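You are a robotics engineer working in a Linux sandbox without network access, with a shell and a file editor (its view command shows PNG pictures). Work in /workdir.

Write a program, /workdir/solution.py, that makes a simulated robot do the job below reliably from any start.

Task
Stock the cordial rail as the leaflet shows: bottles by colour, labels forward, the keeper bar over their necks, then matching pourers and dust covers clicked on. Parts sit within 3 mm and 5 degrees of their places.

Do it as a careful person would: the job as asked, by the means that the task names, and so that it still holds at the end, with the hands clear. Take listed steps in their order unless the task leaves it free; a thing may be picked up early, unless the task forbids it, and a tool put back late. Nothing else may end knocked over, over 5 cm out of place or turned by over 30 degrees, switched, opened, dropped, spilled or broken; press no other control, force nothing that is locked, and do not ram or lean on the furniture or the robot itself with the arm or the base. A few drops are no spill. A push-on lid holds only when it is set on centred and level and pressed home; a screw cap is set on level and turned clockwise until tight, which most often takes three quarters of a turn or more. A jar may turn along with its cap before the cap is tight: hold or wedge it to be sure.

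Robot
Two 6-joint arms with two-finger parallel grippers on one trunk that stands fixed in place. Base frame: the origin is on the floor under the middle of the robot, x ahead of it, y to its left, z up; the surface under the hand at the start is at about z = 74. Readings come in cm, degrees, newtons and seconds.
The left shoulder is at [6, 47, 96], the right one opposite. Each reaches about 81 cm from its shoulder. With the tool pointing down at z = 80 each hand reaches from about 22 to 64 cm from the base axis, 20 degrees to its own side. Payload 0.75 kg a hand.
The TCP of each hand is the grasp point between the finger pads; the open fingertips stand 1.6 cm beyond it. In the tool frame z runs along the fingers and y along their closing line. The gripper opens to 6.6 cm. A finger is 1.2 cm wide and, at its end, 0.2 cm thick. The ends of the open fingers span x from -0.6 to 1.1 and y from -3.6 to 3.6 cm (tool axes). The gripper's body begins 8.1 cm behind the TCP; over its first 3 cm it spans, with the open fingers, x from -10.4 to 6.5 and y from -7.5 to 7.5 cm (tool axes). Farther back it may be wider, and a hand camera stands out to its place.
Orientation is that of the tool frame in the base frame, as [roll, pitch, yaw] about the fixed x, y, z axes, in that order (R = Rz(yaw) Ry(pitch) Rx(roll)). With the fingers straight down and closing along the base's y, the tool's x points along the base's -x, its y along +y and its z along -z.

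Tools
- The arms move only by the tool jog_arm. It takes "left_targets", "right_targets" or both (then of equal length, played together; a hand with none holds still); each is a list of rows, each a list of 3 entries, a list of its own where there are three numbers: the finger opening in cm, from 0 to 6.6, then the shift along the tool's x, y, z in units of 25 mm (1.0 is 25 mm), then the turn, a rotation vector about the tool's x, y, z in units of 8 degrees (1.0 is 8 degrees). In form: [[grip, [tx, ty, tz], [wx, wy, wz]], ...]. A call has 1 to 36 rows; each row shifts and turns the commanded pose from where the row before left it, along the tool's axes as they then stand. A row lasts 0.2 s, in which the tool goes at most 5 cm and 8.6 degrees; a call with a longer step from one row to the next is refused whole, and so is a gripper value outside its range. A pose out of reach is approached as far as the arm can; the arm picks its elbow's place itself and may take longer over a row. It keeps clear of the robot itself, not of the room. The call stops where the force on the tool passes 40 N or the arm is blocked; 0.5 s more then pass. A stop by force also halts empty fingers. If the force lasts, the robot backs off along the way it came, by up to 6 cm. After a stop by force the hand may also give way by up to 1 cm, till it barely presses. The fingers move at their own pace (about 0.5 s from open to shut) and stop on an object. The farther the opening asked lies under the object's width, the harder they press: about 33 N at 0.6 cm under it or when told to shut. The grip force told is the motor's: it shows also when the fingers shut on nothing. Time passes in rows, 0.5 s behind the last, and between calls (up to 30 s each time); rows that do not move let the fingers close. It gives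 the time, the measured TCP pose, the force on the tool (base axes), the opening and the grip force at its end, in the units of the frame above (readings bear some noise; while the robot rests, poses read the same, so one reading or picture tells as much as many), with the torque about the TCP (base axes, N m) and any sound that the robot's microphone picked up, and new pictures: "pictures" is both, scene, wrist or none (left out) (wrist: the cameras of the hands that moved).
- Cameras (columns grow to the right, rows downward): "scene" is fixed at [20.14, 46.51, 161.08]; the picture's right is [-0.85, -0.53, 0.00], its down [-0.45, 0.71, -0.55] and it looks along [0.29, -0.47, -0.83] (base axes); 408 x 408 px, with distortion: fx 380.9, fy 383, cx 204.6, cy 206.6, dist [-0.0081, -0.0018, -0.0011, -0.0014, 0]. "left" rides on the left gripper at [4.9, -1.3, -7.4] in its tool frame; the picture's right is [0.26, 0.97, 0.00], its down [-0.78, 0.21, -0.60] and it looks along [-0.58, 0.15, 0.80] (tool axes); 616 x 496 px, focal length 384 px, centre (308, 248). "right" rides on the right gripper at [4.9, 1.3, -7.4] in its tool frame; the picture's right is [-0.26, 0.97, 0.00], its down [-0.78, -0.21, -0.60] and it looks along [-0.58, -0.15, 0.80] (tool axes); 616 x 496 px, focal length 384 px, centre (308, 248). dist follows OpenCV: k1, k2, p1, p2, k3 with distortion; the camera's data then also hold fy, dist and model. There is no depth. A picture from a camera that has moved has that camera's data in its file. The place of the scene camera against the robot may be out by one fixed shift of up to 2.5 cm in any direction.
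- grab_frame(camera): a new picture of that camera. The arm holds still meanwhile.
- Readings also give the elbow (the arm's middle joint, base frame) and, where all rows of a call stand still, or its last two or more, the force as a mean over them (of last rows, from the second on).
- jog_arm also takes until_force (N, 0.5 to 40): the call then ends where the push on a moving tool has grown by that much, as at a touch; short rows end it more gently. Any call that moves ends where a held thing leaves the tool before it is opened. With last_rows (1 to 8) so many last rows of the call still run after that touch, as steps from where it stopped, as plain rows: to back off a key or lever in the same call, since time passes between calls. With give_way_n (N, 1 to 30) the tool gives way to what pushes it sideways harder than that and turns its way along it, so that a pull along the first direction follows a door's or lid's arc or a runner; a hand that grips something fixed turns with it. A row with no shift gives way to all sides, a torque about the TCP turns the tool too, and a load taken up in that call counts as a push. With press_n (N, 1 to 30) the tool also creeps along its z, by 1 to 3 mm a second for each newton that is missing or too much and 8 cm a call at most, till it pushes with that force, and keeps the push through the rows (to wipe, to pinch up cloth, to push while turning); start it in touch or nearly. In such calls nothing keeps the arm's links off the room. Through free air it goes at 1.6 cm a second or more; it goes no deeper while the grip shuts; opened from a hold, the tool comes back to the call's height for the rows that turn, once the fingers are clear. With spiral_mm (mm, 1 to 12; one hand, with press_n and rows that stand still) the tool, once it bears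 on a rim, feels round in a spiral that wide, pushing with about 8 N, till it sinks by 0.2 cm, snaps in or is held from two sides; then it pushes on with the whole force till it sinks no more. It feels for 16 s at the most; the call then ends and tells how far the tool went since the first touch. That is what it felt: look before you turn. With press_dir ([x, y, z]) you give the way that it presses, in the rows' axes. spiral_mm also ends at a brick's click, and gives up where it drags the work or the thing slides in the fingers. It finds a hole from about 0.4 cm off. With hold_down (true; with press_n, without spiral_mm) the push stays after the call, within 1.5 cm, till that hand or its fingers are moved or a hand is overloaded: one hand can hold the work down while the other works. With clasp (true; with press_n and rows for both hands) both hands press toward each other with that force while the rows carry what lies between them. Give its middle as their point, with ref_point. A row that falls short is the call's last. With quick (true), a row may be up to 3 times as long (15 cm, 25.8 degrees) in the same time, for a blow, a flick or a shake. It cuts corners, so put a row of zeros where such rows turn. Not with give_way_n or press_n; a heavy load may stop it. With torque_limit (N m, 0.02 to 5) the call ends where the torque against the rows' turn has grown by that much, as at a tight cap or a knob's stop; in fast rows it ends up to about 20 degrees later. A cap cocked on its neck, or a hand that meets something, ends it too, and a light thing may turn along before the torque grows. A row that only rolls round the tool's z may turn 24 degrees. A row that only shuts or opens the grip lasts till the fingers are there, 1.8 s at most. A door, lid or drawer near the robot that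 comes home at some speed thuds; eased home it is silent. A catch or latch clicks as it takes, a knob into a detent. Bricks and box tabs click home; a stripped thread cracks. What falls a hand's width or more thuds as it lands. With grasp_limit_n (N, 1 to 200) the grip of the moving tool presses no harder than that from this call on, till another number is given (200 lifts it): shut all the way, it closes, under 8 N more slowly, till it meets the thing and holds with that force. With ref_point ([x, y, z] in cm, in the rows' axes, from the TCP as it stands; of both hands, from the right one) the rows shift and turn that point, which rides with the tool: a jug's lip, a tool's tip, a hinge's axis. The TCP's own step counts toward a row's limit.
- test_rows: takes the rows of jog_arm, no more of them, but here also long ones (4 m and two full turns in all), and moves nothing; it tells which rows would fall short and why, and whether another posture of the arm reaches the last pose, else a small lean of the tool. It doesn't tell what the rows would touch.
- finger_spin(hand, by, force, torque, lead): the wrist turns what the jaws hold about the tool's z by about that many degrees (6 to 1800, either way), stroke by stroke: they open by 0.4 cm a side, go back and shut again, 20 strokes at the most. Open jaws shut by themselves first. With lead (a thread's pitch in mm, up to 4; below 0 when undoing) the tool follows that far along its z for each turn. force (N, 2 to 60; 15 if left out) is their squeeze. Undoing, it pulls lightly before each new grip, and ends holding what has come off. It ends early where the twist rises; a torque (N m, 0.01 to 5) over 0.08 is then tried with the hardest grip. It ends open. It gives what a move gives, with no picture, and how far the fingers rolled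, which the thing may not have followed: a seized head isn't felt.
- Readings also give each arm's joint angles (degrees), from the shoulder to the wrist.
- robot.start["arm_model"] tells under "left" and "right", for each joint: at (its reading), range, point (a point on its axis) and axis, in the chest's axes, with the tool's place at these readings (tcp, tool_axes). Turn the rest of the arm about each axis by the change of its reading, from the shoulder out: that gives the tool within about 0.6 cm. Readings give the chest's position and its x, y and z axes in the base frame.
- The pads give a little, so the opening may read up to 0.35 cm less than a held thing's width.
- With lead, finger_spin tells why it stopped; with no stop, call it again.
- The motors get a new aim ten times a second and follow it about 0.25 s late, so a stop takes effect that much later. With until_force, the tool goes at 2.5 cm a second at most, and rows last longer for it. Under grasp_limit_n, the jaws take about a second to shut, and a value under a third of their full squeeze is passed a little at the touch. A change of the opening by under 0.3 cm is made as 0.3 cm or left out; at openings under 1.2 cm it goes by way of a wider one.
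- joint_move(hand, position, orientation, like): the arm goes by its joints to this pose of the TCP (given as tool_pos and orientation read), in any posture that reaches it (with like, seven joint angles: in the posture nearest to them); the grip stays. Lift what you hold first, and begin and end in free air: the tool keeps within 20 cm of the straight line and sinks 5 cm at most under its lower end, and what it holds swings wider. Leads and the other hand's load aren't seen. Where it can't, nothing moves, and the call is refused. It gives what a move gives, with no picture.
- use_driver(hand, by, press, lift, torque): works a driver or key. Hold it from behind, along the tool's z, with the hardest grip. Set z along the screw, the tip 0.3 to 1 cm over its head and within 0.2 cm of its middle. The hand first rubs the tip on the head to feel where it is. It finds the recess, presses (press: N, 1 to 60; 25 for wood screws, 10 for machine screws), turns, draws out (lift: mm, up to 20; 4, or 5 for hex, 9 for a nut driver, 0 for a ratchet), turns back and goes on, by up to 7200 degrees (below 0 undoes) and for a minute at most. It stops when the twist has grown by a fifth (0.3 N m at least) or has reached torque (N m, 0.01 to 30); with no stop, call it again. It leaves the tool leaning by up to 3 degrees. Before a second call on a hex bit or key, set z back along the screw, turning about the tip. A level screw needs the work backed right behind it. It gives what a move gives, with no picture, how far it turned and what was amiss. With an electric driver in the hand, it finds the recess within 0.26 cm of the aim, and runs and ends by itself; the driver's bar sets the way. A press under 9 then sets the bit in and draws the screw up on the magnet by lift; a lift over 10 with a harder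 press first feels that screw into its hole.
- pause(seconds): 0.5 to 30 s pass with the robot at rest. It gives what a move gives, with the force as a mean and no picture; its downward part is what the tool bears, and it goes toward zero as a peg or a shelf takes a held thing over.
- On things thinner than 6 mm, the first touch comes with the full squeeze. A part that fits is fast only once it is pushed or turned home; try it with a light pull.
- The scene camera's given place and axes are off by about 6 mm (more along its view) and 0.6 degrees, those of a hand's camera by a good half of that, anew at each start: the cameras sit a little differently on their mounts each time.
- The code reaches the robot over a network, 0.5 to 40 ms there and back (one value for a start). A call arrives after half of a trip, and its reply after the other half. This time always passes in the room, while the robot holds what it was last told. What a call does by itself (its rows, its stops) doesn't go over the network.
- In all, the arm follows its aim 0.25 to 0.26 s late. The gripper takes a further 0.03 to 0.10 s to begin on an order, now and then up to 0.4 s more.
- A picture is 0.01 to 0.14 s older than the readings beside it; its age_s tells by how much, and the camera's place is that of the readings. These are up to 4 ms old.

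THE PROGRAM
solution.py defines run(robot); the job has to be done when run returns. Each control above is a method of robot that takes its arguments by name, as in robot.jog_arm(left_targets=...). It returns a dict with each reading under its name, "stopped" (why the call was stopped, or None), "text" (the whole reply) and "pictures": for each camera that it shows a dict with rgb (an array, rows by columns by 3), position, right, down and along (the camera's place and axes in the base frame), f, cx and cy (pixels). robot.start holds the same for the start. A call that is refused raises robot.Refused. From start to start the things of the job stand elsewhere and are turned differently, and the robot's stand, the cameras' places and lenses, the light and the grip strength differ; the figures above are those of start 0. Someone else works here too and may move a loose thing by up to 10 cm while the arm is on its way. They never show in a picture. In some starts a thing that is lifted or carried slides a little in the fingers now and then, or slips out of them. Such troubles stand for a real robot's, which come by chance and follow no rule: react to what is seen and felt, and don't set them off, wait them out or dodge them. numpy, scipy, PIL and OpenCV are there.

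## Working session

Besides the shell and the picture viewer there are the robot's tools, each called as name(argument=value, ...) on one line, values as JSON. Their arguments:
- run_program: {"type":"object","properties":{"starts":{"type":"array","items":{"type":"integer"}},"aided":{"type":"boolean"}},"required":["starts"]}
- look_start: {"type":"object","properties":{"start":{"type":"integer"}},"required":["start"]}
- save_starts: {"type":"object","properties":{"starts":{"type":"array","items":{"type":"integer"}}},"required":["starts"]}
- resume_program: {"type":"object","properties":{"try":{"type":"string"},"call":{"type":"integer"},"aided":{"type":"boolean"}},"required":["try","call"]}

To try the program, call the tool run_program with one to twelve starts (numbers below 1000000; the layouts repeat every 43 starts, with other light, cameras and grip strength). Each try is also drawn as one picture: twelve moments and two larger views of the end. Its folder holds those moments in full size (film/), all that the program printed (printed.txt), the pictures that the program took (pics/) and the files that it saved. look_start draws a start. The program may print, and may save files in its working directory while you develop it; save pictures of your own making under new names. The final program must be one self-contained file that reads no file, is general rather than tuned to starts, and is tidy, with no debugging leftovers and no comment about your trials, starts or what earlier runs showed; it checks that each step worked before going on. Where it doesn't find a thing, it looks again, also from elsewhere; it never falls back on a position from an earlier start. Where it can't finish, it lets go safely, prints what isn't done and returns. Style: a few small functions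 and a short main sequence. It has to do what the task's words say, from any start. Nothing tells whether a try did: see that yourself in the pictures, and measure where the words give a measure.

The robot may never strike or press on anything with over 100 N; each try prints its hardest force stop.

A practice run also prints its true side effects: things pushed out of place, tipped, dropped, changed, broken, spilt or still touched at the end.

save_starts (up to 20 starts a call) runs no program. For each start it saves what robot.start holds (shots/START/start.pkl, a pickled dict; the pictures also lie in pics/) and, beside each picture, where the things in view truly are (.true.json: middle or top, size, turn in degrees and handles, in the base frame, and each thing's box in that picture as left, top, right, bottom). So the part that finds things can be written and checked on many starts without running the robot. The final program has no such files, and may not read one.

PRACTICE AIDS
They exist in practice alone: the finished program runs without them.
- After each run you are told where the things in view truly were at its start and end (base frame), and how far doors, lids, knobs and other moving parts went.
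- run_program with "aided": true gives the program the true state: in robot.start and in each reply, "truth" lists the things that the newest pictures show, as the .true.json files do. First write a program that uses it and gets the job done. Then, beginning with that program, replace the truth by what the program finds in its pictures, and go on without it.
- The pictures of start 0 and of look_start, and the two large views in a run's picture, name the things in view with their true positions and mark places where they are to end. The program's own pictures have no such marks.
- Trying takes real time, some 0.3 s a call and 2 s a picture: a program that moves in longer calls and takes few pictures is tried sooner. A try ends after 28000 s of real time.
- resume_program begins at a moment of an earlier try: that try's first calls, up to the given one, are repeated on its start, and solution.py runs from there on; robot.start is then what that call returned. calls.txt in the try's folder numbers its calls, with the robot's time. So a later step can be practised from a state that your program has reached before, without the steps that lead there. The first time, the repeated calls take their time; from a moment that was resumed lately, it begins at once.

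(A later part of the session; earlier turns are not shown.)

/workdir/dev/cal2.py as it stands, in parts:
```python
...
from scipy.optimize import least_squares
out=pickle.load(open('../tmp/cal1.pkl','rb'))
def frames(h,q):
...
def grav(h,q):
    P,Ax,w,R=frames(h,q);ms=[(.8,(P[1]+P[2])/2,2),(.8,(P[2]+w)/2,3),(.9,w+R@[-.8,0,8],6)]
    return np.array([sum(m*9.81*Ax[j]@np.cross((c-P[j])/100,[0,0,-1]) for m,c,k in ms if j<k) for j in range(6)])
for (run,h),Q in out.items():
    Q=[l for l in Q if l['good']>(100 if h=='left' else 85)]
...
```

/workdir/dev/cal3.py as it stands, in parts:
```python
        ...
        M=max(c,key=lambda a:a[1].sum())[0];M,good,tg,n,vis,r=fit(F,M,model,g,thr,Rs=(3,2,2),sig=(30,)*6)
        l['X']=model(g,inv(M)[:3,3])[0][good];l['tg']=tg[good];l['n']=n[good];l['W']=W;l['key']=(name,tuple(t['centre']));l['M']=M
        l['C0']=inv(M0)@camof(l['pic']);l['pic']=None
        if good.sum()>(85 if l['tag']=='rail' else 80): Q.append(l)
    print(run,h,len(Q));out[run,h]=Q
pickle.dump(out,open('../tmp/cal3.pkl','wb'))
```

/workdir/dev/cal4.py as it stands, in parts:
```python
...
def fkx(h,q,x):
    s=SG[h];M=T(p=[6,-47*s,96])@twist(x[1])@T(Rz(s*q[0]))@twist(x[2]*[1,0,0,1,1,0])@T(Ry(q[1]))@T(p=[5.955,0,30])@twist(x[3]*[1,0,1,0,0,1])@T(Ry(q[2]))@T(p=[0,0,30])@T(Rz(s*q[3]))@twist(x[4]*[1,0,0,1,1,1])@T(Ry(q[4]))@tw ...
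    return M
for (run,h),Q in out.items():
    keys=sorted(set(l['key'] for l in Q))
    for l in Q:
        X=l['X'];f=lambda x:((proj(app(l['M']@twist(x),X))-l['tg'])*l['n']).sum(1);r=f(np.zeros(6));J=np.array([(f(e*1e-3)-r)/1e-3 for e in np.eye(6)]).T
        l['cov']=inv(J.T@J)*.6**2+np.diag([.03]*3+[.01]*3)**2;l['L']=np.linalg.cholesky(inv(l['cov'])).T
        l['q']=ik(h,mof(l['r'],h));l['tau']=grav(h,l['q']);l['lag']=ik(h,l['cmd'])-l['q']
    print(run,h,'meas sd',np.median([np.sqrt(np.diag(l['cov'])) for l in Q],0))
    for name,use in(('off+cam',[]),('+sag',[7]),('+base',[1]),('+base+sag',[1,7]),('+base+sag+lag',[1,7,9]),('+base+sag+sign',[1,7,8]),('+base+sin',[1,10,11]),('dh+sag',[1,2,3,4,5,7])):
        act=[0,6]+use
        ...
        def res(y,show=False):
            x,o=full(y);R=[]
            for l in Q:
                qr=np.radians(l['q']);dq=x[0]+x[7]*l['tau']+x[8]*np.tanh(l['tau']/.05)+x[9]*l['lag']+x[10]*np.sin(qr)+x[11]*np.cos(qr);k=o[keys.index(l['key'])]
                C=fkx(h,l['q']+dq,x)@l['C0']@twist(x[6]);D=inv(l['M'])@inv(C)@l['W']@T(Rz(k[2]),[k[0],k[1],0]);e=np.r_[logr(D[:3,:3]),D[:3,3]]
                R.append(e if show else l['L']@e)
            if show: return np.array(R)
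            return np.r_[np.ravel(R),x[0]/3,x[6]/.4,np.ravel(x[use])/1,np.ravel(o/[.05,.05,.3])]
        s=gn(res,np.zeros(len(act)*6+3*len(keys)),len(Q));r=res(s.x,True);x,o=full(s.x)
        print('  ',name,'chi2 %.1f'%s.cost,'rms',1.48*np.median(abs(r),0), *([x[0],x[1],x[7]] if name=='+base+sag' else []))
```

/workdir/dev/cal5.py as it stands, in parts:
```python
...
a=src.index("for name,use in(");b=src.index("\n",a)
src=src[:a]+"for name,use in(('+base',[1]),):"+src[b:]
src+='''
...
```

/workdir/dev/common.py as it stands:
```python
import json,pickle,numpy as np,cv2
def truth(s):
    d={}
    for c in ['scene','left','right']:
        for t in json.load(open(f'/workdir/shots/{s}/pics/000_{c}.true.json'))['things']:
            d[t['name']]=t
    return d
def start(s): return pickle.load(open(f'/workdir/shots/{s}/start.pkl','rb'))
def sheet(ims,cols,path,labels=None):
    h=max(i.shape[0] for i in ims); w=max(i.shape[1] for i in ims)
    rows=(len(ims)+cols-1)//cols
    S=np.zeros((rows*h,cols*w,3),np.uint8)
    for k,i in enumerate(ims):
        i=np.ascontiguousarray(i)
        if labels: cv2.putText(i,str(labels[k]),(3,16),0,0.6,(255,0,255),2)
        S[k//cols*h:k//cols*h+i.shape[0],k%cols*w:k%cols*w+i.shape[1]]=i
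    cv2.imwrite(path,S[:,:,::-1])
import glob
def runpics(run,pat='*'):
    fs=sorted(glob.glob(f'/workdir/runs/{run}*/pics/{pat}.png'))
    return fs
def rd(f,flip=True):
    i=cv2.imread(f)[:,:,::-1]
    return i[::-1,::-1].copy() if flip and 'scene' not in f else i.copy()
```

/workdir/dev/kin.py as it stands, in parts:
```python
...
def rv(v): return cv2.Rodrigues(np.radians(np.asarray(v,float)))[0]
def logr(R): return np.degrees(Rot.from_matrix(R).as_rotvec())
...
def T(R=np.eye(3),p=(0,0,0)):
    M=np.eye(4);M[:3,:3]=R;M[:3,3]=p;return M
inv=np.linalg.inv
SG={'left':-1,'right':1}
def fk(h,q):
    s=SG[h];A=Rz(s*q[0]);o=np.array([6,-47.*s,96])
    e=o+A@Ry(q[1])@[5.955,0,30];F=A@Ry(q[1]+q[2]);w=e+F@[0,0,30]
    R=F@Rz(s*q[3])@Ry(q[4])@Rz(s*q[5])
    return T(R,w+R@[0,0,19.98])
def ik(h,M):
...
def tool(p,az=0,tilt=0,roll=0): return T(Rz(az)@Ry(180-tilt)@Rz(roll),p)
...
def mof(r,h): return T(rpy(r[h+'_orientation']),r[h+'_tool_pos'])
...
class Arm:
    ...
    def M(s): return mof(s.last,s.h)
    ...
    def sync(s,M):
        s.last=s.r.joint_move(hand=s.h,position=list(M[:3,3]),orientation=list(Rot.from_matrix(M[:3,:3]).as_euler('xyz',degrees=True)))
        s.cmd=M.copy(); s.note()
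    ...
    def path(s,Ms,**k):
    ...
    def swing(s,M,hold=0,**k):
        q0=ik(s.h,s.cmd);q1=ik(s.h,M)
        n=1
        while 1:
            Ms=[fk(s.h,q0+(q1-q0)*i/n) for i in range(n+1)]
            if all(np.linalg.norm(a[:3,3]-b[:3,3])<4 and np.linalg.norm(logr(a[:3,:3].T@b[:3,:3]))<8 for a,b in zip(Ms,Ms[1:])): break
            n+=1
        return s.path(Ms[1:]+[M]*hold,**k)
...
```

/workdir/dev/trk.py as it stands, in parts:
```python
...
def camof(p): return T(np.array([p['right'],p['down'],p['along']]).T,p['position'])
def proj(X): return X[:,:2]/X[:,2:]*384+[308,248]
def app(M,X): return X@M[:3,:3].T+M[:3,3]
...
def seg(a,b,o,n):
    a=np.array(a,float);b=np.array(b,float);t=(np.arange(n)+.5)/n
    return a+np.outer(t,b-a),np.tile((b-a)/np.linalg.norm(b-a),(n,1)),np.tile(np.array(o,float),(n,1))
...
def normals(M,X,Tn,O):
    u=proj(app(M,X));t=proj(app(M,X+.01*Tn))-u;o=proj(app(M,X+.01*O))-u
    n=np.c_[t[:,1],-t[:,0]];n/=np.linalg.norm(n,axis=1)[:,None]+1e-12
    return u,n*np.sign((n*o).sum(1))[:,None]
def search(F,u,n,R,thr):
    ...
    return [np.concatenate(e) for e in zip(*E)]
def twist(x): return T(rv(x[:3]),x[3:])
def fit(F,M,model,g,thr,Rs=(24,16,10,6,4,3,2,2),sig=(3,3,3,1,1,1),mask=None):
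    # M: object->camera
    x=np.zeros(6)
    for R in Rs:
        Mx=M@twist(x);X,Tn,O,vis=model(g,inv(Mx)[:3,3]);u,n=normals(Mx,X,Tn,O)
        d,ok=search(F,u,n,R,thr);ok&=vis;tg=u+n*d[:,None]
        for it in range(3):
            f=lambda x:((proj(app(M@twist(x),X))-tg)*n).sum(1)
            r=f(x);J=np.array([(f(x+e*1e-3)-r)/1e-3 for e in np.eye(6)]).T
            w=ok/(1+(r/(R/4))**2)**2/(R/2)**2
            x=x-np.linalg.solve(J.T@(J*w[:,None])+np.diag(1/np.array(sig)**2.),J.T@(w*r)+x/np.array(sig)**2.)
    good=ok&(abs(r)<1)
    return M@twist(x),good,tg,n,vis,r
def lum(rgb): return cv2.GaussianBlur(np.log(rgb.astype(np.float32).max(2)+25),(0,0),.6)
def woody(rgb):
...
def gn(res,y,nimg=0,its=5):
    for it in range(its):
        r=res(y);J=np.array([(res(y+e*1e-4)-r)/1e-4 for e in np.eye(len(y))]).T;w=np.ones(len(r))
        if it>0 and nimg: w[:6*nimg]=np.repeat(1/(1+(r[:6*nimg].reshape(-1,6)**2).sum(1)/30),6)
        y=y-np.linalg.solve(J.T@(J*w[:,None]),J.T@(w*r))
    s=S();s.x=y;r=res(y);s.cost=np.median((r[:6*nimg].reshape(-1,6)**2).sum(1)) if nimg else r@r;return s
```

View /workdir/tmp/c.png

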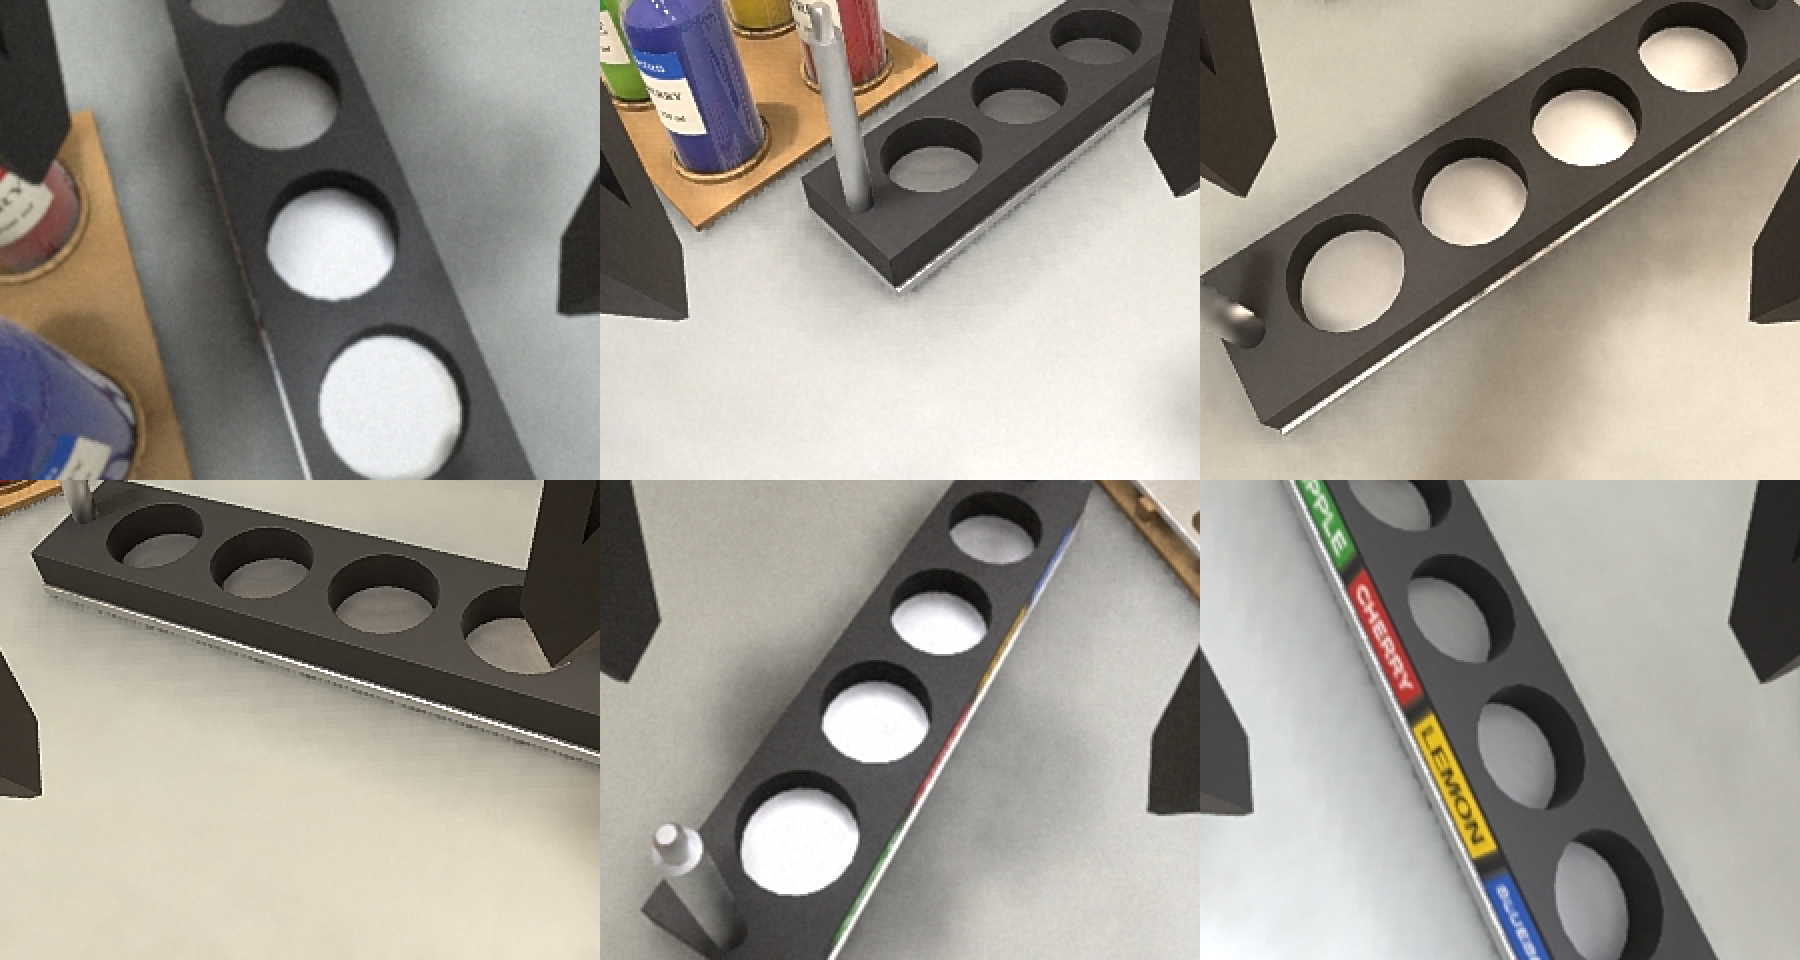

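```bash
cd /workdir/dev; python3 - <<'E'
s=open('trk.py').read()
s=s.replace("x=np.zeros(6)\n    for R in Rs","x=np.zeros(7);sig=tuple(sig)+(.3,)\n    for R in Rs").replace("def twist(x): return T(rv(x[:3]),x[3:])","def twist(x): return T(rv(x[:3]),x[3:6])")
s=s.replace("f=lambda x:((proj(app(M@twist(x),X))-tg)*n).sum(1)\n","f=lambda x:((proj(app(M@twist(x),X))-tg)*n).sum(1)+x[6]\n").replace("for e in np.eye(6)]).T\n            w=ok","for e in np.eye(7)]).T\n            w=ok")
s=s.replace("return M@twist(x),good,tg,n,vis,r","fit.b=x[6];return M@twist(x),good,tg,n,vis,r")
s=s.replace("def lum(rgb): return cv2.GaussianBlur(np.log(rgb.astype(np.float32).max(2)+25),(0,0),.6)","def lum(rgb): return cv2.GaussianBlur(rgb.astype(np.float32).mean(2)/100,(0,0),.6)")
open('trk.py','w').write(s)
s=open('cal3.py').read()
s=s.replace("lum,.1,","lum,.07,").replace("l['M']=M\n","l['M']=M;l['b']=fit.b\n").replace("print(run,h,len(Q))","print(run,h,len(Q),np.mean([l['b'] for l in Q if l['tag']=='rail']),np.std([l['b'] for l in Q if l['tag']=='rail']))")
open('cal3.py','w').write(s)
s=open('cal4.py').read()
s=s.replace("*l['n']).sum(1);r=f(np.zeros(6));J=np.array([(f(e*1e-3)-r)/1e-3 for e in np.eye(6)]).T","*l['n']).sum(1)+x[6];r=f(np.zeros(7));J=np.array([(f(e*1e-3)-r)/1e-3 for e in np.eye(7)]).T").replace("inv(J.T@J)*.6**2","inv(J.T@J)[:6,:6]*.4**2")
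s=s.replace("('+base+sag+lag',[1,7,9]),('+base+sag+sign',[1,7,8]),","")
open('cal4.py','w').write(s)
E
python3 cal3.py; python3 cal4.py
```

```text
24 left 22 -0.05803113754913148 0.02242791715778434
24 right 30 0.06949163457349605 0.027938737982695146
1 left 24 0.07539099848787743 0.03388099296532594
1 right 32 0.11370365245226566 0.02618090261370902
34 left 24 -0.03844967465750932 0.0330921531292541
34 right 32 -0.031214895455453796 0.026327667910713972
24 left meas sd [0.18 0.1  0.06 0.01 0.01 0.02]
   off+cam chi2 13.2 rms [0.2  0.17 0.06 0.02 0.02 0.04]
   +sag chi2 10.4 rms [0.21 0.14 0.06 0.01 0.02 0.04]
   +base chi2 3.9 rms [0.13 0.07 0.03 0.01 0.02 0.03]
   +base+sag chi2 4.0 rms [0.14 0.07 0.04 0.01 0.02 0.03] [-0.07  0.28  0.78  0.17 -0.99 -3.07] [-0.06 -0.49  0.01 -0.04  0.07 -0.32] [ 0.   -0.   -0.04 -0.01  0.02 -0.13]
   +base+sin chi2 3.4 rms [0.12 0.07 0.03 0.01 0.01 0.03]
   dh+sag chi2 3.1 rms [0.12 0.08 0.04 0.01 0.02 0.03]
24 right meas sd [0.24 0.16 0.13 0.03 0.03 0.05]
   off+cam chi2 19.0 rms [0.83 0.18 0.12 0.06 0.06 0.16]
   +sag chi2 21.7 rms [1.03 0.19 0.1  0.06 0.06 0.12]
   +base chi2 22.8 rms [1.28 0.25 0.18 0.08 0.1  0.15]
   +base+sag chi2 20.3 rms [1.12 0.23 0.14 0.07 0.09 0.14] [-0.63 -1.02 -0.11  3.01 -0.81 -1.09] [-0.52  0.35 -0.07  0.16 -0.28  0.24] [ 0.    0.02  0.21 -0.07 -0.27  1.11]
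   +base+sin chi2 20.2 rms [1.22 0.27 0.16 0.08 0.1  0.15]
   dh+sag chi2 15.3 rms [0.78 0.17 0.09 0.06 0.09 0.11]
1 left meas sd [0.17 0.1  0.06 0.01 0.02 0.02]
   off+cam chi2 7.8 rms [0.38 0.06 0.05 0.02 0.02 0.04]
   +sag chi2 6.4 rms [0.33 0.08 0.04 0.02 0.01 0.03]
   +base chi2 2.9 rms [0.11 0.06 0.02 0.01 0.01 0.03]
   +base+sag chi2 2.5 rms [0.1  0.06 0.02 0.01 0.01 0.03] [ 1.09  0.15  0.02 -2.54 -0.26 -0.24] [ 0.16 -0.14 -0.12  0.19  0.09 -0.49] [ 0.   -0.01 -0.   -0.11 -0.07  0.45]
   +base+sin chi2 2.1 rms [0.11 0.06 0.02 0.01 0.01 0.02]
   dh+sag chi2 1.2 rms [0.09 0.05 0.02 0.01 0.01 0.01]
1 right meas sd [0.17 0.12 0.08 0.02 0.02 0.03]
   off+cam chi2 22.0 rms [0.65 0.29 0.19 0.05 0.08 0.14]
   +sag chi2 22.7 rms [0.67 0.26 0.16 0.05 0.08 0.13]
   +base chi2 22.4 rms [0.62 0.33 0.2  0.06 0.07 0.15]
   +base+sag chi2 22.2 rms [0.6  0.3  0.17 0.06 0.06 0.13] [-0.54  0.01 -1.01  2.46 -0.67  4.84] [-0.13 -0.27 -0.06  0.05 -0.22 -0.1 ] [ 0.   -0.    0.35  0.09 -0.04  0.34]
   +base+sin chi2 20.0 rms [0.6  0.34 0.23 0.06 0.07 0.13]
   dh+sag chi2 11.4 rms [0.46 0.22 0.13 0.04 0.05 0.08]
34 left meas sd [0.18 0.11 0.06 0.02 0.02 0.04]
   off+cam chi2 12.9 rms [0.2  0.12 0.07 0.03 0.03 0.04]
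   +sag chi2 9.6 rms [0.16 0.13 0.05 0.03 0.02 0.04]
   +base chi2 4.4 rms [0.15 0.06 0.05 0.02 0.02 0.03]
   +base+sag chi2 4.1 rms [0.13 0.06 0.04 0.02 0.02 0.03] [-0.68  0.12 -0.49  1.67 -0.34  2.92] [-0.17  0.14  0.08 -0.63 -0.11 -0.53] [ 0.   -0.01 -0.03  0.26  0.06  1.16]
   +base+sin chi2 4.0 rms [0.13 0.06 0.03 0.02 0.02 0.02]
   dh+sag chi2 3.0 rms [0.14 0.06 0.03 0.02 0.01 0.02]
34 right meas sd [0.15 0.1  0.08 0.01 0.02 0.02]
   off+cam chi2 27.3 rms [0.77 0.14 0.17 0.02 0.03 0.06]
   +sag chi2 37.5 rms [0.84 0.2  0.16 0.02 0.06 0.11]
   +base chi2 34.6 rms [0.56 0.13 0.1  0.03 0.03 0.06]
   +base+sag chi2 26.6 rms [0.61 0.21 0.1  0.02 0.05 0.09] [ 0.92 -1.07 -0.77 -2.25 -1.58  2.33] [-0.77  0.1   0.1  -0.31  0.25 -0.39] [ 0.    0.06  0.28 -0.29 -0.7  -1.74]
   +base+sin chi2 24.9 rms [0.63 0.13 0.11 0.03 0.04 0.08]
   dh+sag chi2 21.8 rms [0.62 0.11 0.08 0.02 0.04 0.08]
```

```bash
cd /workdir/dev; cat > cal7.py <<'E'
src=open('cal4.py').read()
src=src.replace("    keys=sorted","    B=[l for l in Q if l['tag']=='bar'];Q=[l for l in Q if l['tag']=='rail']\n    keys=sorted")
a=src.index("for name,use in(");b=src.index("\n",a)
src=src[:a]+"for name,use in(('+base',[1]),):"+src[b:]
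src=src.replace("np.ravel(x[use])/1","x[1]/[.1,.1,.1,.5,.5,.5]").replace("name=='+base+sag'","1").replace("x[0],x[1],x[7]","x[0],x[1],x[6]")
src+='''
        E=[]
        for l in B:
            D=inv(l['W'])@fkx(h,ik(h,mof(l['r'],h))+x[0],x)@l['C0']@twist(x[6])@l['M'];E.append(np.r_[logr(D[:3,:3]),D[:3,3]])
        if B: print('     bar err mean',np.median(E,0),'sd',np.std(E,0))
'''
exec(src)
E
python3 cal7.py; python3 -c "
from common import *
log=pickle.load(open(f'../runs/009_start1/log.pkl','rb'))
F=[l for l in log if l.get('tag')=='finger']
print([l['r'][l['h']+'_width'] for l in F])
sheet([F[i]['pic']['rgb'][::-1,::-1] for i in(0,2,4,5,6,12)],3,'../tmp/c.png')"
```

```text
24 left meas sd [0.18 0.1  0.06 0.01 0.01 0.02]
   +base chi2 4.3 rms [0.13 0.07 0.03 0.01 0.02 0.03] [-0.08  0.1   0.67  0.17 -0.99 -3.07] [-0.01 -0.38  0.   -0.02  0.06 -0.3 ] [-0.01 -0.08  0.01  0.11 -0.12  0.24]
24 right meas sd [0.22 0.16 0.14 0.05 0.05 0.06]
   +base chi2 2.8 rms [0.22 0.12 0.09 0.03 0.03 0.04] [-0.82 -0.53  0.48  2.99 -0.83 -1.13] [ 0.21  0.2  -0.   -0.02 -0.46 -0.55] [-0.11  0.06 -0.05  0.45  0.06 -0.27]
     bar err mean [-0.27 -0.03 -0.21  0.04  0.04 -0.52] sd [0.41 0.08 0.02 0.01 0.02 0.02]
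1 left meas sd [0.17 0.1  0.06 0.01 0.02 0.02]
   +base chi2 2.7 rms [0.12 0.06 0.02 0.01 0.01 0.03] [ 1.15  0.09  0.06 -2.54 -0.26 -0.27] [ 0.12 -0.15 -0.    0.17  0.03 -0.47] [-0.35  0.06 -0.01  0.06 -0.03 -0.04]
1 right meas sd [0.15 0.11 0.1  0.02 0.03 0.04]
   +base chi2 2.9 rms [0.1  0.06 0.05 0.02 0.02 0.02] [-0.99 -0.41  0.4   2.38 -0.65  4.3 ] [ 0.14 -0.04 -0.   -0.35 -0.06 -0.62] [-0.02 -0.02  0.14 -0.02 -0.1   0.17]
     bar err mean [-0.29 -0.19 -0.6  -0.1  -0.01 -0.51] sd [0.25 0.12 0.04 0.03 0.02 0.03]
34 left meas sd [0.18 0.11 0.06 0.02 0.02 0.04]
   +base chi2 4.9 rms [0.12 0.05 0.05 0.02 0.02 0.03] [-0.64 -0.14 -0.58  1.66 -0.34  2.92] [-0.05  0.24  0.   -0.53 -0.04 -0.61] [-0.33  0.24  0.13 -0.08  0.03  0.26]
34 right meas sd [0.14 0.1  0.09 0.01 0.02 0.02]
   +base chi2 6.4 rms [0.17 0.07 0.06 0.01 0.02 0.02] [ 1.11  0.13 -0.16 -2.34 -1.58  1.83] [-0.01 -0.15  0.   -0.36 -0.12 -0.69] [-0.14 -0.12 -0.1   0.16  0.1   0.08]
     bar err mean [-0.27 -0.09  0.42  0.09 -0.06 -0.5 ] sd [0.19 0.1  0.03 0.02 0.03 0.02]
[6.59, 5.0, 4.0, 3.0, 2.0, 1.0, 0.0, 6.56, 6.59, 5.0, 4.0, 3.0, 2.0, 1.0, 0.0, 6.59]
```

View /workdir/tmp/c.png

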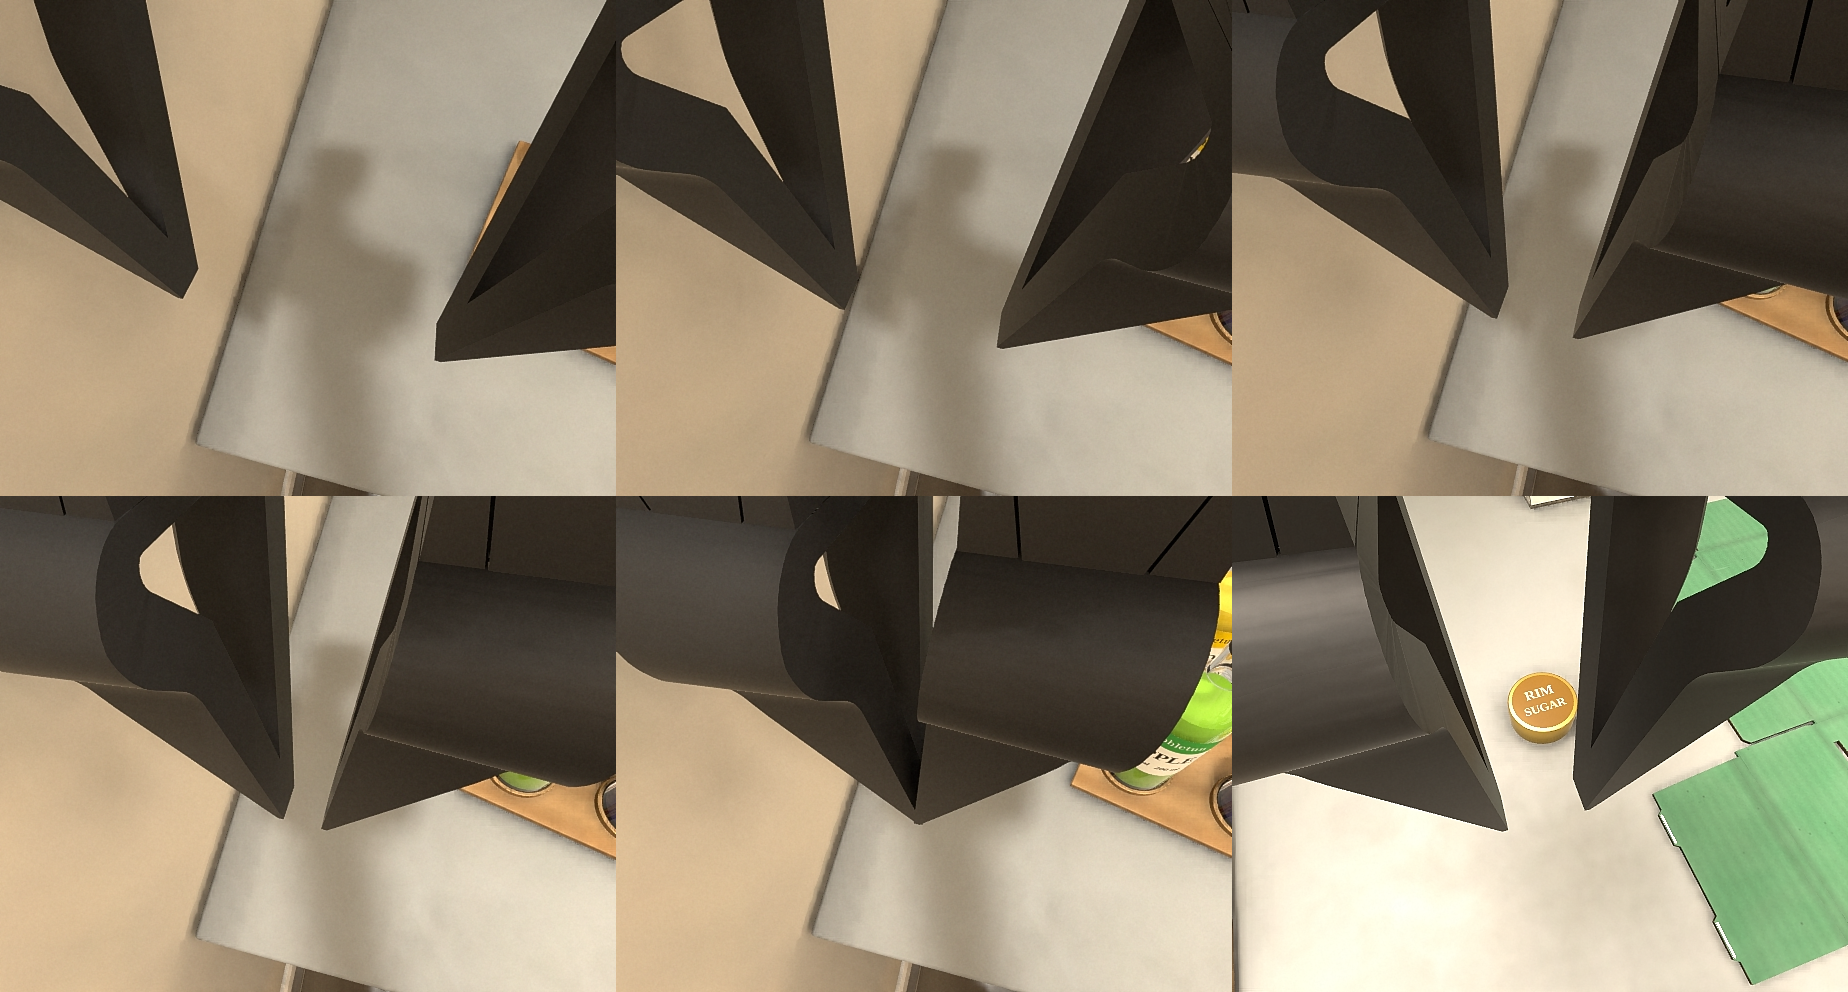

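```bash
cd /workdir/dev; cat > fing.py <<'E'
from trk import *
from common import *
def fmodel(g,w):
    xa,ya,xb,yb,zt,xb2,yb2,xa2,ya2,ya1=g;E=[]
    for s in(-1,1):
        f=lambda x,y,z:[x,s*(w/2+y),z]
        E.append(seg(f(xb,yb,zt),f(xb2,yb2,-3),[-.6,-s,0],30))
        E.append(seg(f(xa,ya,zt),f(xa2,ya2,-1),[1,s*.1,.5],20))
        E.append(seg(f(xa,ya1,zt),f(xb,yb,zt),[0,-s,0],8))
    X,Tn,O=[np.concatenate(e) for e in zip(*E)]
    return X,Tn,O
log=pickle.load(open(f'../runs/009_start1/log.pkl','rb'));l=[l for l in log if l.get('tag')=='finger'][0]
M=inv(camof(l['pic']))@mof(l['r'],'left')
def pp(x,y,z): return np.array([615,495])-proj(app(M,np.array([[x,y,z]])))[0]
def ld(p,a,b): t=(b-a)/np.linalg.norm(b-a);return t[0]*(p[1]-a[1])-t[1]*(p[0]-a[0])
def res(g):
    xa,ya,xb,yb,zt,xb2,yb2,xa2,ya2,ya1=g;r=[]
    B=lambda s,w:pp(xb,s*(w/2+yb),zt);A=lambda s,w:pp(xa,s*(w/2+ya),zt);B2=lambda s,w:pp(xb2,s*(w/2+yb2),-3);A2=lambda s,w:pp(xa2,s*(w/2+ya2),-1)
    r=np.r_[B(1,6.59)-[197,268],A(1,6.59)-[180,298],B(-1,6.59)-[437,324],A(-1,6.59)-[440,361],B(1,2)-[276,286],A(1,2)-[263,318],A(-1,2)-[345,337],
      ld([147,0],B(1,6.59),B2(1,6.59)),ld([254,0],B(1,2),B2(1,2)),ld([604,0],B(-1,6.59),B2(-1,6.59)),ld([0,197],A(1,6.59),A2(1,6.59)),ld([48,177],A(1,2),A2(1,2)),ld([616,346],A(-1,6.59),A2(-1,6.59)),ld([548,288],A(-1,2),A2(-1,2)),ya1]
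    return r
g=gn(res,np.array([.4,.1,-.4,0,1.6,-1.5,0,1.5,1.5,0]),its=10).x;print(g,res(g))
sets=[]
for run in('24','1','34'):
    log=pickle.load(open(f'../runs/009_start{run}/log.pkl','rb'))
    for h in SG: sets.append([(l['pic'],mof(l['r'],h),l['r'][h+'_width']) for l in log if l.get('tag')=='finger' and l['h']==h and l['r'][h+'_width']>2.5])
for s in range(46):
    st=start(s)
    for h in SG: sets.append([(st['pictures'][h],mof(st,h),st[h+'_width'])])
Ms=[inv(camof(S_[0][0]))@S_[0][1] for S_ in sets];xs=np.zeros((len(sets),7));sig=np.array([.2,.2,.2,.22,.22,.22,.2])
F=[[lum(p['rgb']) for p,_,_ in S_] for S_ in sets]
def mt(x): return twist(x)
for R in(40,30,20,14,8,5,3,2,2,2):
    A=np.eye(10)*(1e4 if R>10 else 1e-2);b=np.zeros(10);st_=[];rs=[]
    for k,S_ in enumerate(sets):
        D=[]
        for (p,_,w),Fi in zip(S_,F[k]):
            X,Tn,O=fmodel(g,w);u,n=normals(mt(xs[k])@Ms[k],X,Tn,O);d,ok=search(Fi,u,n,R,.1);D.append((w,u+n*d[:,None],n,ok))
        f=lambda x,gg:np.concatenate([((proj(app(mt(x)@Ms[k],fmodel(gg,w)[0]))-tg)*n).sum(1)+x[6] for w,tg,n,ok in D]);ok=np.concatenate([d[3] for d in D])
        x=xs[k];r=f(x,g);Jx=np.array([(f(x+e*1e-3,g)-r)/1e-3 for e in np.eye(7)]).T;Jg=np.array([(f(x,g+e*1e-3)-r)/1e-3 for e in np.eye(10)]).T
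        w=ok/(1+(r/(R/3))**2)**2/(R/2)**2;H=Jx.T@(Jx*w[:,None])+np.diag(1/sig**2);c=Jx.T@(w*r)+x/sig**2;B=Jx.T@(Jg*w[:,None])
        A+=Jg.T@(Jg*w[:,None])-B.T@inv(H)@B;b+=Jg.T@(w*r)-B.T@inv(H)@c;st_.append((H,B,c));rs.append((np.median(abs(r[ok])),(ok&(abs(r)<.7)).mean()))
    dg=-np.linalg.solve(A,b);g=g+dg
    for k,(H,B,c) in enumerate(st_): xs[k]-=inv(H)@(c+B@dg)
    print(R,np.round(g,3).tolist(),np.median(rs,0),np.min(rs,0)[1])
print(xs[:6]);print('sd',xs[6:].std(0),'mean L',xs[6::2].mean(0),'mean R',xs[7::2].mean(0),'max',abs(xs).max(0));print(np.sort(np.array(rs)[:,1])[:10])
print('nominal cam',[np.round(np.mean([inv(M) for M in Ms[6+k::2]],0),3)[:3].tolist() for k in(0,1)])
print('true cam pos sd',np.std([inv(mt(x)@M)[:3,3] for x,M in zip(xs[6::2],Ms[6::2])],0),'given sd',np.std([inv(M)[:3,3] for M in Ms[6::2]],0))
E
python3 fing.py
```

```text
[ 0.74  0.19 -0.28  0.11  2.01 -2.06  0.58  1.32  1.56  0.  ] [ 0.84  0.15 -0.19 -0.7  -2.11 -0.61 -4.71 -0.44 -3.42 -0.43 -4.87 -1.31  0.05  1.21  0.17 -1.43 -0.93 -0.84  1.88  1.57  0.16  0.  ]
40 [0.744, 0.188, -0.282, 0.109, 2.008, -2.059, 0.572, 1.322, 1.562, 0.008] [8.16 0.02] 0.0
30 [0.746, 0.188, -0.286, 0.101, 2.002, -2.059, 0.566, 1.324, 1.562, 0.022] [2.37 0.16] 0.0
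20 [0.747, 0.189, -0.289, 0.091, 1.992, -2.056, 0.56, 1.323, 1.562, 0.04] [1.21 0.32] 0.0
14 [0.747, 0.19, -0.289, 0.079, 1.981, -2.05, 0.553, 1.32, 1.562, 0.057] [0.68 0.51] 0.0
8 [0.823, 0.236, -0.144, -0.01, 1.66, -1.808, 0.446, 1.363, 1.368, -0.005] [0.46 0.67] 0.034482758620689655
5 [0.822, 0.239, -0.146, -0.008, 1.662, -1.815, 0.45, 1.359, 1.378, -0.003] [0.19 0.91] 0.25862068965517243
3 [0.822, 0.238, -0.147, -0.007, 1.663, -1.818, 0.452, 1.362, 1.372, -0.001] [0.13 0.94] 0.28448275862068967
2 [0.823, 0.236, -0.146, -0.007, 1.662, -1.819, 0.453, 1.364, 1.366, -0.001] [0.1  0.95] 0.28448275862068967
2 [0.824, 0.235, -0.146, -0.007, 1.662, -1.818, 0.453, 1.364, 1.365, -0.0] [0.08 0.95] 0.3017241379310345
2 [0.823, 0.235, -0.147, -0.006, 1.662, -1.819, 0.453, 1.364, 1.364, -0.0] [0.08 0.95] 0.3017241379310345
[[-0.09  0.09  0.06 -0.17  0.09 -0.28 -0.2 ]
 [-0.03 -0.01  0.14 -0.37 -0.07  0.24 -0.12]
 [ 0.08 -0.   -0.25 -0.04 -0.03 -0.04  0.04]
 [-0.11  0.15 -0.19  0.04  0.19 -0.15  0.08]
 [ 0.19 -0.29 -0.21  0.14 -0.05 -0.33 -0.1 ]
 [-0.03  0.2  -0.09 -0.18 -0.05 -0.16 -0.08]]
sd [0.11 0.11 0.17 0.21 0.19 0.32 0.03] mean L [ 0.   -0.04 -0.01  0.03  0.01 -0.06 -0.  ] mean R [ 0.    0.02 -0.06 -0.05  0.01  0.09  0.  ] max [0.36 0.29 0.49 0.47 0.51 0.75 0.2 ]
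[0.3  0.31 0.34 0.4  0.41 0.45 0.53 0.59 0.59 0.65]
nominal cam [[[0.256, -0.776, -0.577, 4.857], [0.967, 0.205, 0.153, -1.286], [-0.0, -0.597, 0.802, -7.369]], [[-0.256, -0.776, -0.577, 4.858], [0.967, -0.206, -0.153, 1.291], [0.0, -0.597, 0.802, -7.382]]]
true cam pos sd [0.23 0.17 0.26] given sd [0.04 0.04 0.02]
```

```bash
cd /workdir; cat dev/kin.py > solution.py; cat >> solution.py <<'E'
def run(robot):
    log=[];L=Arm(robot,'left',log);R=Arm(robot,'right',log)
    rng=np.random.default_rng(1)
    L.sync(tool([35,25,104]));R.sync(tool([35,-25,104]))
    for A,Ms in((L,[tool([50,18,98],-30,0),tool([55,3,97],-42,45),tool([42,36,97],-10,0)]),(R,[tool([40,-25,88],30,20)])):
        for k,M in enumerate(Ms):
            A.swing(M);q=ik(A.h,M);d=np.ones(6)
            for i in range(50):
                d*=np.where(rng.random(6)<.2,-1,1)
                q=q+d*rng.choice([0,.05,.1,.2,.4,.8],6)*[1,1,1,1.5,1.5,1.5]
                A.path([fk(A.h,q)]*(1+(i%5==4)));log[-1]['tag']=(A.h,k)
    pickle.dump(log,open('log.pkl','wb'))
E
```

```text
(no output)
```

run_program(starts=[7,10], aided=true)

```text
start 7: the program ran to its end; ended at 163 s after 206 calls; force stops 0; side effects: none; picture: runs/010_start7/film.png
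truly, at the start (base frame, cm): cordial rail middle [45.9, 6.5, 81.1], turned -166.0 degrees; keeper bar middle [47.7, -7.8, 76.2], turned -6.0 degrees; apple cordial bottle middle [39.3, 44.4, 81.8], turned -85.0 degrees; cherry cordial bottle middle [49.0, 36.8, 81.8], turned -85.0 degrees; lemon cordial bottle middle [48.2, 45.2, 81.8], turned -85.0 degrees; blueberry cordial bottle middle [40.0, 36.0, 81.8], turned -85.0 degrees; green pourer middle [49.9, -14.6, 78.3], turned -96.0 degrees; green dust cover middle [39.2, -19.8, 75.5], turned 123.0 degrees; red pourer middle [34.9, -10.8, 76.1], turned 67.0 degrees; red dust cover middle [55.2, -21.4, 76.9], turned -96.0 degrees; yellow pourer middle [63.2, -18.9, 75.3], turned -38.0 degrees; yellow dust cover middle [45.8, -18.8, 75.5], turned 149.0 degrees; blue pourer middle [44.0, -14.0, 78.3], turned -96.0 degrees; blue dust cover middle [51.3, -21.0, 75.5], turned 174.0 degrees; pourer board middle [47.0, -14.3, 75.4], turned -96.0 degrees; bottle board middle [44.1, 40.6, 74.6], turned -85.0 degrees
truly, at the end (base frame, cm): cordial rail middle [45.9, 6.5, 81.1], turned -166.0 degrees; keeper bar middle [47.7, -7.8, 76.2], turned -6.0 degrees; apple cordial bottle middle [39.3, 44.4, 81.8], turned -85.0 degrees; cherry cordial bottle middle [49.0, 36.8, 81.8], turned -85.0 degrees; lemon cordial bottle middle [48.2, 45.2, 81.8], turned -85.0 degrees; blueberry cordial bottle middle [40.0, 36.0, 81.8], turned -85.0 degrees; green pourer middle [49.9, -14.6, 78.3], turned -96.0 degrees; green dust cover middle [39.2, -19.8, 75.5], turned 123.0 degrees; red pourer middle [34.9, -10.8, 76.1], turned 67.0 degrees; red dust cover middle [55.2, -21.4, 76.9], turned -96.0 degrees; yellow pourer middle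 [63.2, -18.9, 75.3], turned -38.0 degrees; yellow dust cover middle [45.8, -18.8, 75.5], turned 149.0 degrees; blue pourer middle [44.0, -14.0, 78.3], turned -96.0 degrees; blue dust cover middle [51.3, -21.0, 75.5], turned 174.0 degrees; bottle board middle [44.1, 40.6, 74.6], turned -85.0 degrees; pourer board middle [47.0, -14.3, 75.4], turned -96.0 degrees

start 10: the program ran to its end; ended at 165 s after 206 calls; force stops 0; side effects: none; picture: runs/010_start10/film.png
truly, at the start (base frame, cm): cordial rail middle [51.2, 8.8, 81.1], turned 116.0 degrees; keeper bar middle [50.4, -13.8, 76.2], turned 2.0 degrees; apple cordial bottle middle [45.4, 40.8, 81.8], turned -77.0 degrees; cherry cordial bottle middle [56.0, 34.6, 81.8], turned -77.0 degrees; lemon cordial bottle middle [54.2, 42.8, 81.8], turned -77.0 degrees; blueberry cordial bottle middle [47.2, 32.6, 81.8], turned -77.0 degrees; green pourer middle [53.7, -20.2, 78.3], turned -88.0 degrees; green dust cover middle [39.8, -26.3, 75.5], turned 100.0 degrees; red pourer middle [33.8, -14.4, 75.9], turned -117.0 degrees; red dust cover middle [57.6, -24.9, 75.5], turned 156.0 degrees; yellow pourer middle [63.3, -17.7, 76.1], turned 89.0 degrees; yellow dust cover middle [44.2, -25.4, 75.5], turned 81.0 degrees; blue pourer middle [47.7, -20.4, 78.3], turned -88.0 degrees; blue dust cover middle [53.3, -24.3, 75.5], turned 133.0 degrees; pourer board middle [50.7, -20.3, 75.4], turned -88.0 degrees; bottle board middle [50.7, 37.7, 74.6], turned -77.0 degrees
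truly, at the end (base frame, cm): cordial rail middle [51.2, 8.8, 81.1], turned 116.0 degrees; keeper bar middle [50.4, -13.8, 76.2], turned 2.0 degrees; apple cordial bottle middle [45.4, 40.8, 81.8], turned -77.0 degrees; cherry cordial bottle middle [56.0, 34.6, 81.8], turned -77.0 degrees; lemon cordial bottle middle [54.2, 42.8, 81.8], turned -77.0 degrees; blueberry cordial bottle middle [47.2, 32.6, 81.8], turned -77.0 degrees; green pourer middle [53.7, -20.2, 78.3], turned -88.0 degrees; green dust cover middle [39.8, -26.3, 75.5], turned 100.0 degrees; red pourer middle [33.8, -14.4, 75.9], turned -117.0 degrees; red dust cover middle [57.6, -24.9, 75.5], turned 156.0 degrees; yellow pourer middle [63.3, -17.7, 76.1], turned 89.0 degrees; yellow dust cover middle [44.2, -25.4, 75.5], turned 81.0 degrees; blue pourer middle [47.7, -20.4, 78.3], turned -88.0 degrees; blue dust cover middle [53.3, -24.3, 75.5], turned 133.0 degrees; pourer board middle [50.7, -20.3, 75.4], turned -88.0 degrees; bottle board middle [50.7, 37.7, 74.6], turned -77.0 degrees
```

```bash
cd /workdir/dev; cat > fr.py <<'E'
from kin import *
exec(open('cal2.py').read().split('for (run,h)')[0].replace("out=pickle","#"))
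for run in('7','10'):
  log=pickle.load(open(f'../runs/010_start{run}/log.pkl','rb'))
  for tag in[('left',0),('left',1),('left',2),('right',0)]:
    Q=[l for l in log if l.get('tag')==tag];h=tag[0]
    c=np.array([ik(h,l['cmd']) for l in Q]);q=np.array([ik(h,mof(l['r'],h)) for l in Q]);lag=(c-q)[1:];dq=np.diff(q,axis=0);dc=np.diff(c,axis=0)
    up=[lag[(dq[:,j]>.1),j] for j in range(6)];dn=[lag[dq[:,j]<-.1,j] for j in range(6)]
    m=lambda a:np.array([np.median(x) for x in a]);sd=lambda a:np.array([np.std(x) for x in a])
    print(run,tag,'delta',(m(up)-m(dn))/2,'sag',(m(up)+m(dn))/2,'sd',(sd(up)+sd(dn))/2,'tau',grav(h,q[0])[1:5])
    if run=='7' and tag==('left',0):
        for j in(0,1,4): print(j,' '.join('%.2f>%.2f(%.2f)'%(a,b,l) for a,b,l in zip(dc[:28,j],dq[:,j],lag[:,j])))
E
python3 fr.py
```

```text
7 ('left', 0) delta [ 0.21  0.54 -0.28  0.05 -0.06  0.31] sag [ 0.05 -1.25 -1.02  0.05  0.09  0.07] sd [0.1  0.34 0.41 0.14 0.39 0.15] tau [8.65 3.87 0.01 0.05]
0 -0.00>-0.04(-0.22) -0.40>-0.23(-0.39) -0.10>-0.22(-0.27) 0.05>0.01(-0.23) 0.40>-0.03(0.20) -0.20>0.01(-0.01) -0.80>-0.65(-0.16) -0.80>-0.94(-0.02) -0.10>-0.03(-0.09) -0.20>-0.13(-0.16) -0.05>0.01(-0.21) -0.05>-0.11(-0.15) -0.20>-0.20(-0.15) 0.00>-0.00(-0.14) 0.00>-0.01(-0.13) -0.00>-0.03(-0.10) 0.00>0.03(-0.13) 0.80>0.38(0.29) 0.05>0.23(0.11) 0.10>0.18(0.03) 0.00>0.02(0.01) -0.05>-0.00(-0.04) -0.20>-0.02(-0.22) 0.40>-0.01(0.18) 0.20>0.13(0.26) 0.00>-0.01(0.27) 0.20>0.22(0.25) 0.05>0.00(0.30)
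1 0.10>0.09(-0.86) 0.80>0.30(-0.36) -0.40>-0.01(-0.76) -0.20>0.16(-1.11) -0.40>0.01(-1.53) 0.05>-0.06(-1.41) 0.80>0.00(-0.62) 0.40>0.33(-0.55) 0.00>0.26(-0.80) 0.00>0.14(-0.94) -0.10>-0.15(-0.89) -0.40>0.07(-1.36) -0.10>0.07(-1.53) -0.80>-0.46(-1.87) -0.10>-0.11(-1.86) -0.80>-0.31(-2.35) 0.80>-0.01(-1.54) 0.05>-0.03(-1.46) 0.10>0.00(-1.36) 0.80>0.52(-1.08) 0.10>0.10(-1.08) 0.80>0.25(-0.53) 0.40>0.58(-0.71) 0.00>0.22(-0.93) -0.20>0.02(-1.15) 0.00>-0.05(-1.10) -0.20>-0.03(-1.27) -0.05>0.05(-1.37)
4 0.15>0.18(-0.03) 0.07>-0.39(0.43) -0.60>-0.07(-0.10) -0.15>-0.40(0.15) -0.30>0.25(-0.39) -1.20>-1.09(-0.50) 0.00>-0.27(-0.23) 0.00>-0.27(0.04) 0.60>1.01(-0.36) 0.60>0.56(-0.32) 1.20>0.22(0.66) -0.00>0.65(0.01) 0.30>0.26(0.04) -0.00>-0.26(0.31) 0.08>0.39(-0.00) 0.60>0.72(-0.12) 1.20>1.20(-0.12) 0.60>0.39(0.09) 0.60>0.98(-0.28) -0.08>0.32(-0.68) -1.20>-1.04(-0.84) 0.00>-0.55(-0.29) -1.20>-1.28(-0.22) 0.60>0.21(0.17) -1.20>-0.78(-0.25) 0.00>-0.53(0.28) 0.15>-0.15(0.58) -0.00>0.34(0.25)
7 ('left', 1) delta [ 0.23   nan  0.24 -0.13  0.06  0.16] sag [ 0.04   nan -0.59  0.02 -0.17  0.04] sd [0.14  nan 0.31 0.25 0.23 0.31] tau [ 8.97  4.23 -0.01  0.52]
7 ('left', 2) delta [ 0.23  0.6   0.3   0.11 -0.    0.27] sag [ 0.1  -0.9  -0.59 -0.01  0.19  0.14] sd [0.11 0.15 0.14 0.13 0.22 0.17] tau [5.64 3.68 0.01 0.05]
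7 ('right', 0) delta [ 0.27  0.49  0.43 -0.02 -0.06  0.02] sag [ 0.06 -0.81 -0.6  -0.02  0.05  0.  ] sd [0.1  0.11 0.26 0.22 0.29 0.23] tau [5.38 3.3  0.02 0.29]
10 ('left', 0) delta [ 0.25  0.58 -0.07  0.08 -0.02  0.24] sag [ 0.04 -1.22 -0.79  0.06  0.08  0.08] sd [0.07 0.42 0.35 0.11 0.31 0.14] tau [8.64 3.87 0.   0.05]
10 ('left', 1) delta [ 0.26  0.83  0.19 -0.08 -0.03  0.2 ] sag [ 0.05 -1.39 -0.65  0.05 -0.13  0.13] sd [0.08 0.06 0.23 0.27 0.29 0.35] tau [ 9.    4.24 -0.01  0.52]
10 ('left', 2) delta [0.31 0.52 0.39 0.09 0.07 0.23] sag [ 0.05 -0.89 -0.61 -0.02  0.12  0.06] sd [0.11 0.11 0.08 0.17 0.16 0.22] tau [5.71 3.68 0.01 0.04]
10 ('right', 0) delta [ 0.21  0.52  0.31  0.11 -0.02  0.13] sag [ 0.04 -0.79 -0.62 -0.02  0.03  0.08] sd [0.11 0.09 0.18 0.27 0.25 0.31] tau [5.37 3.31 0.01 0.29]
numpy/_core/fromnumeric.py:3860: RuntimeWarning: Mean of empty slice.
  return _methods._mean(a, axis=axis, dtype=dtype,
numpy/_core/_methods.py:144: RuntimeWarning: invalid value encountered in scalar divide
  ret = ret.dtype.type(ret / rcount)
numpy/_core/_methods.py:222: RuntimeWarning: Degrees of freedom <= 0 for slice
  ret = _var(a, axis=axis, dtype=dtype, out=out, ddof=ddof,
numpy/_core/_methods.py:180: RuntimeWarning: invalid value encountered in divide
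  arrmean = um.true_divide(arrmean, div, out=arrmean,
numpy/_core/_methods.py:214: RuntimeWarning: invalid value encountered in scalar divide
  ret = ret.dtype.type(ret / rcount)
```

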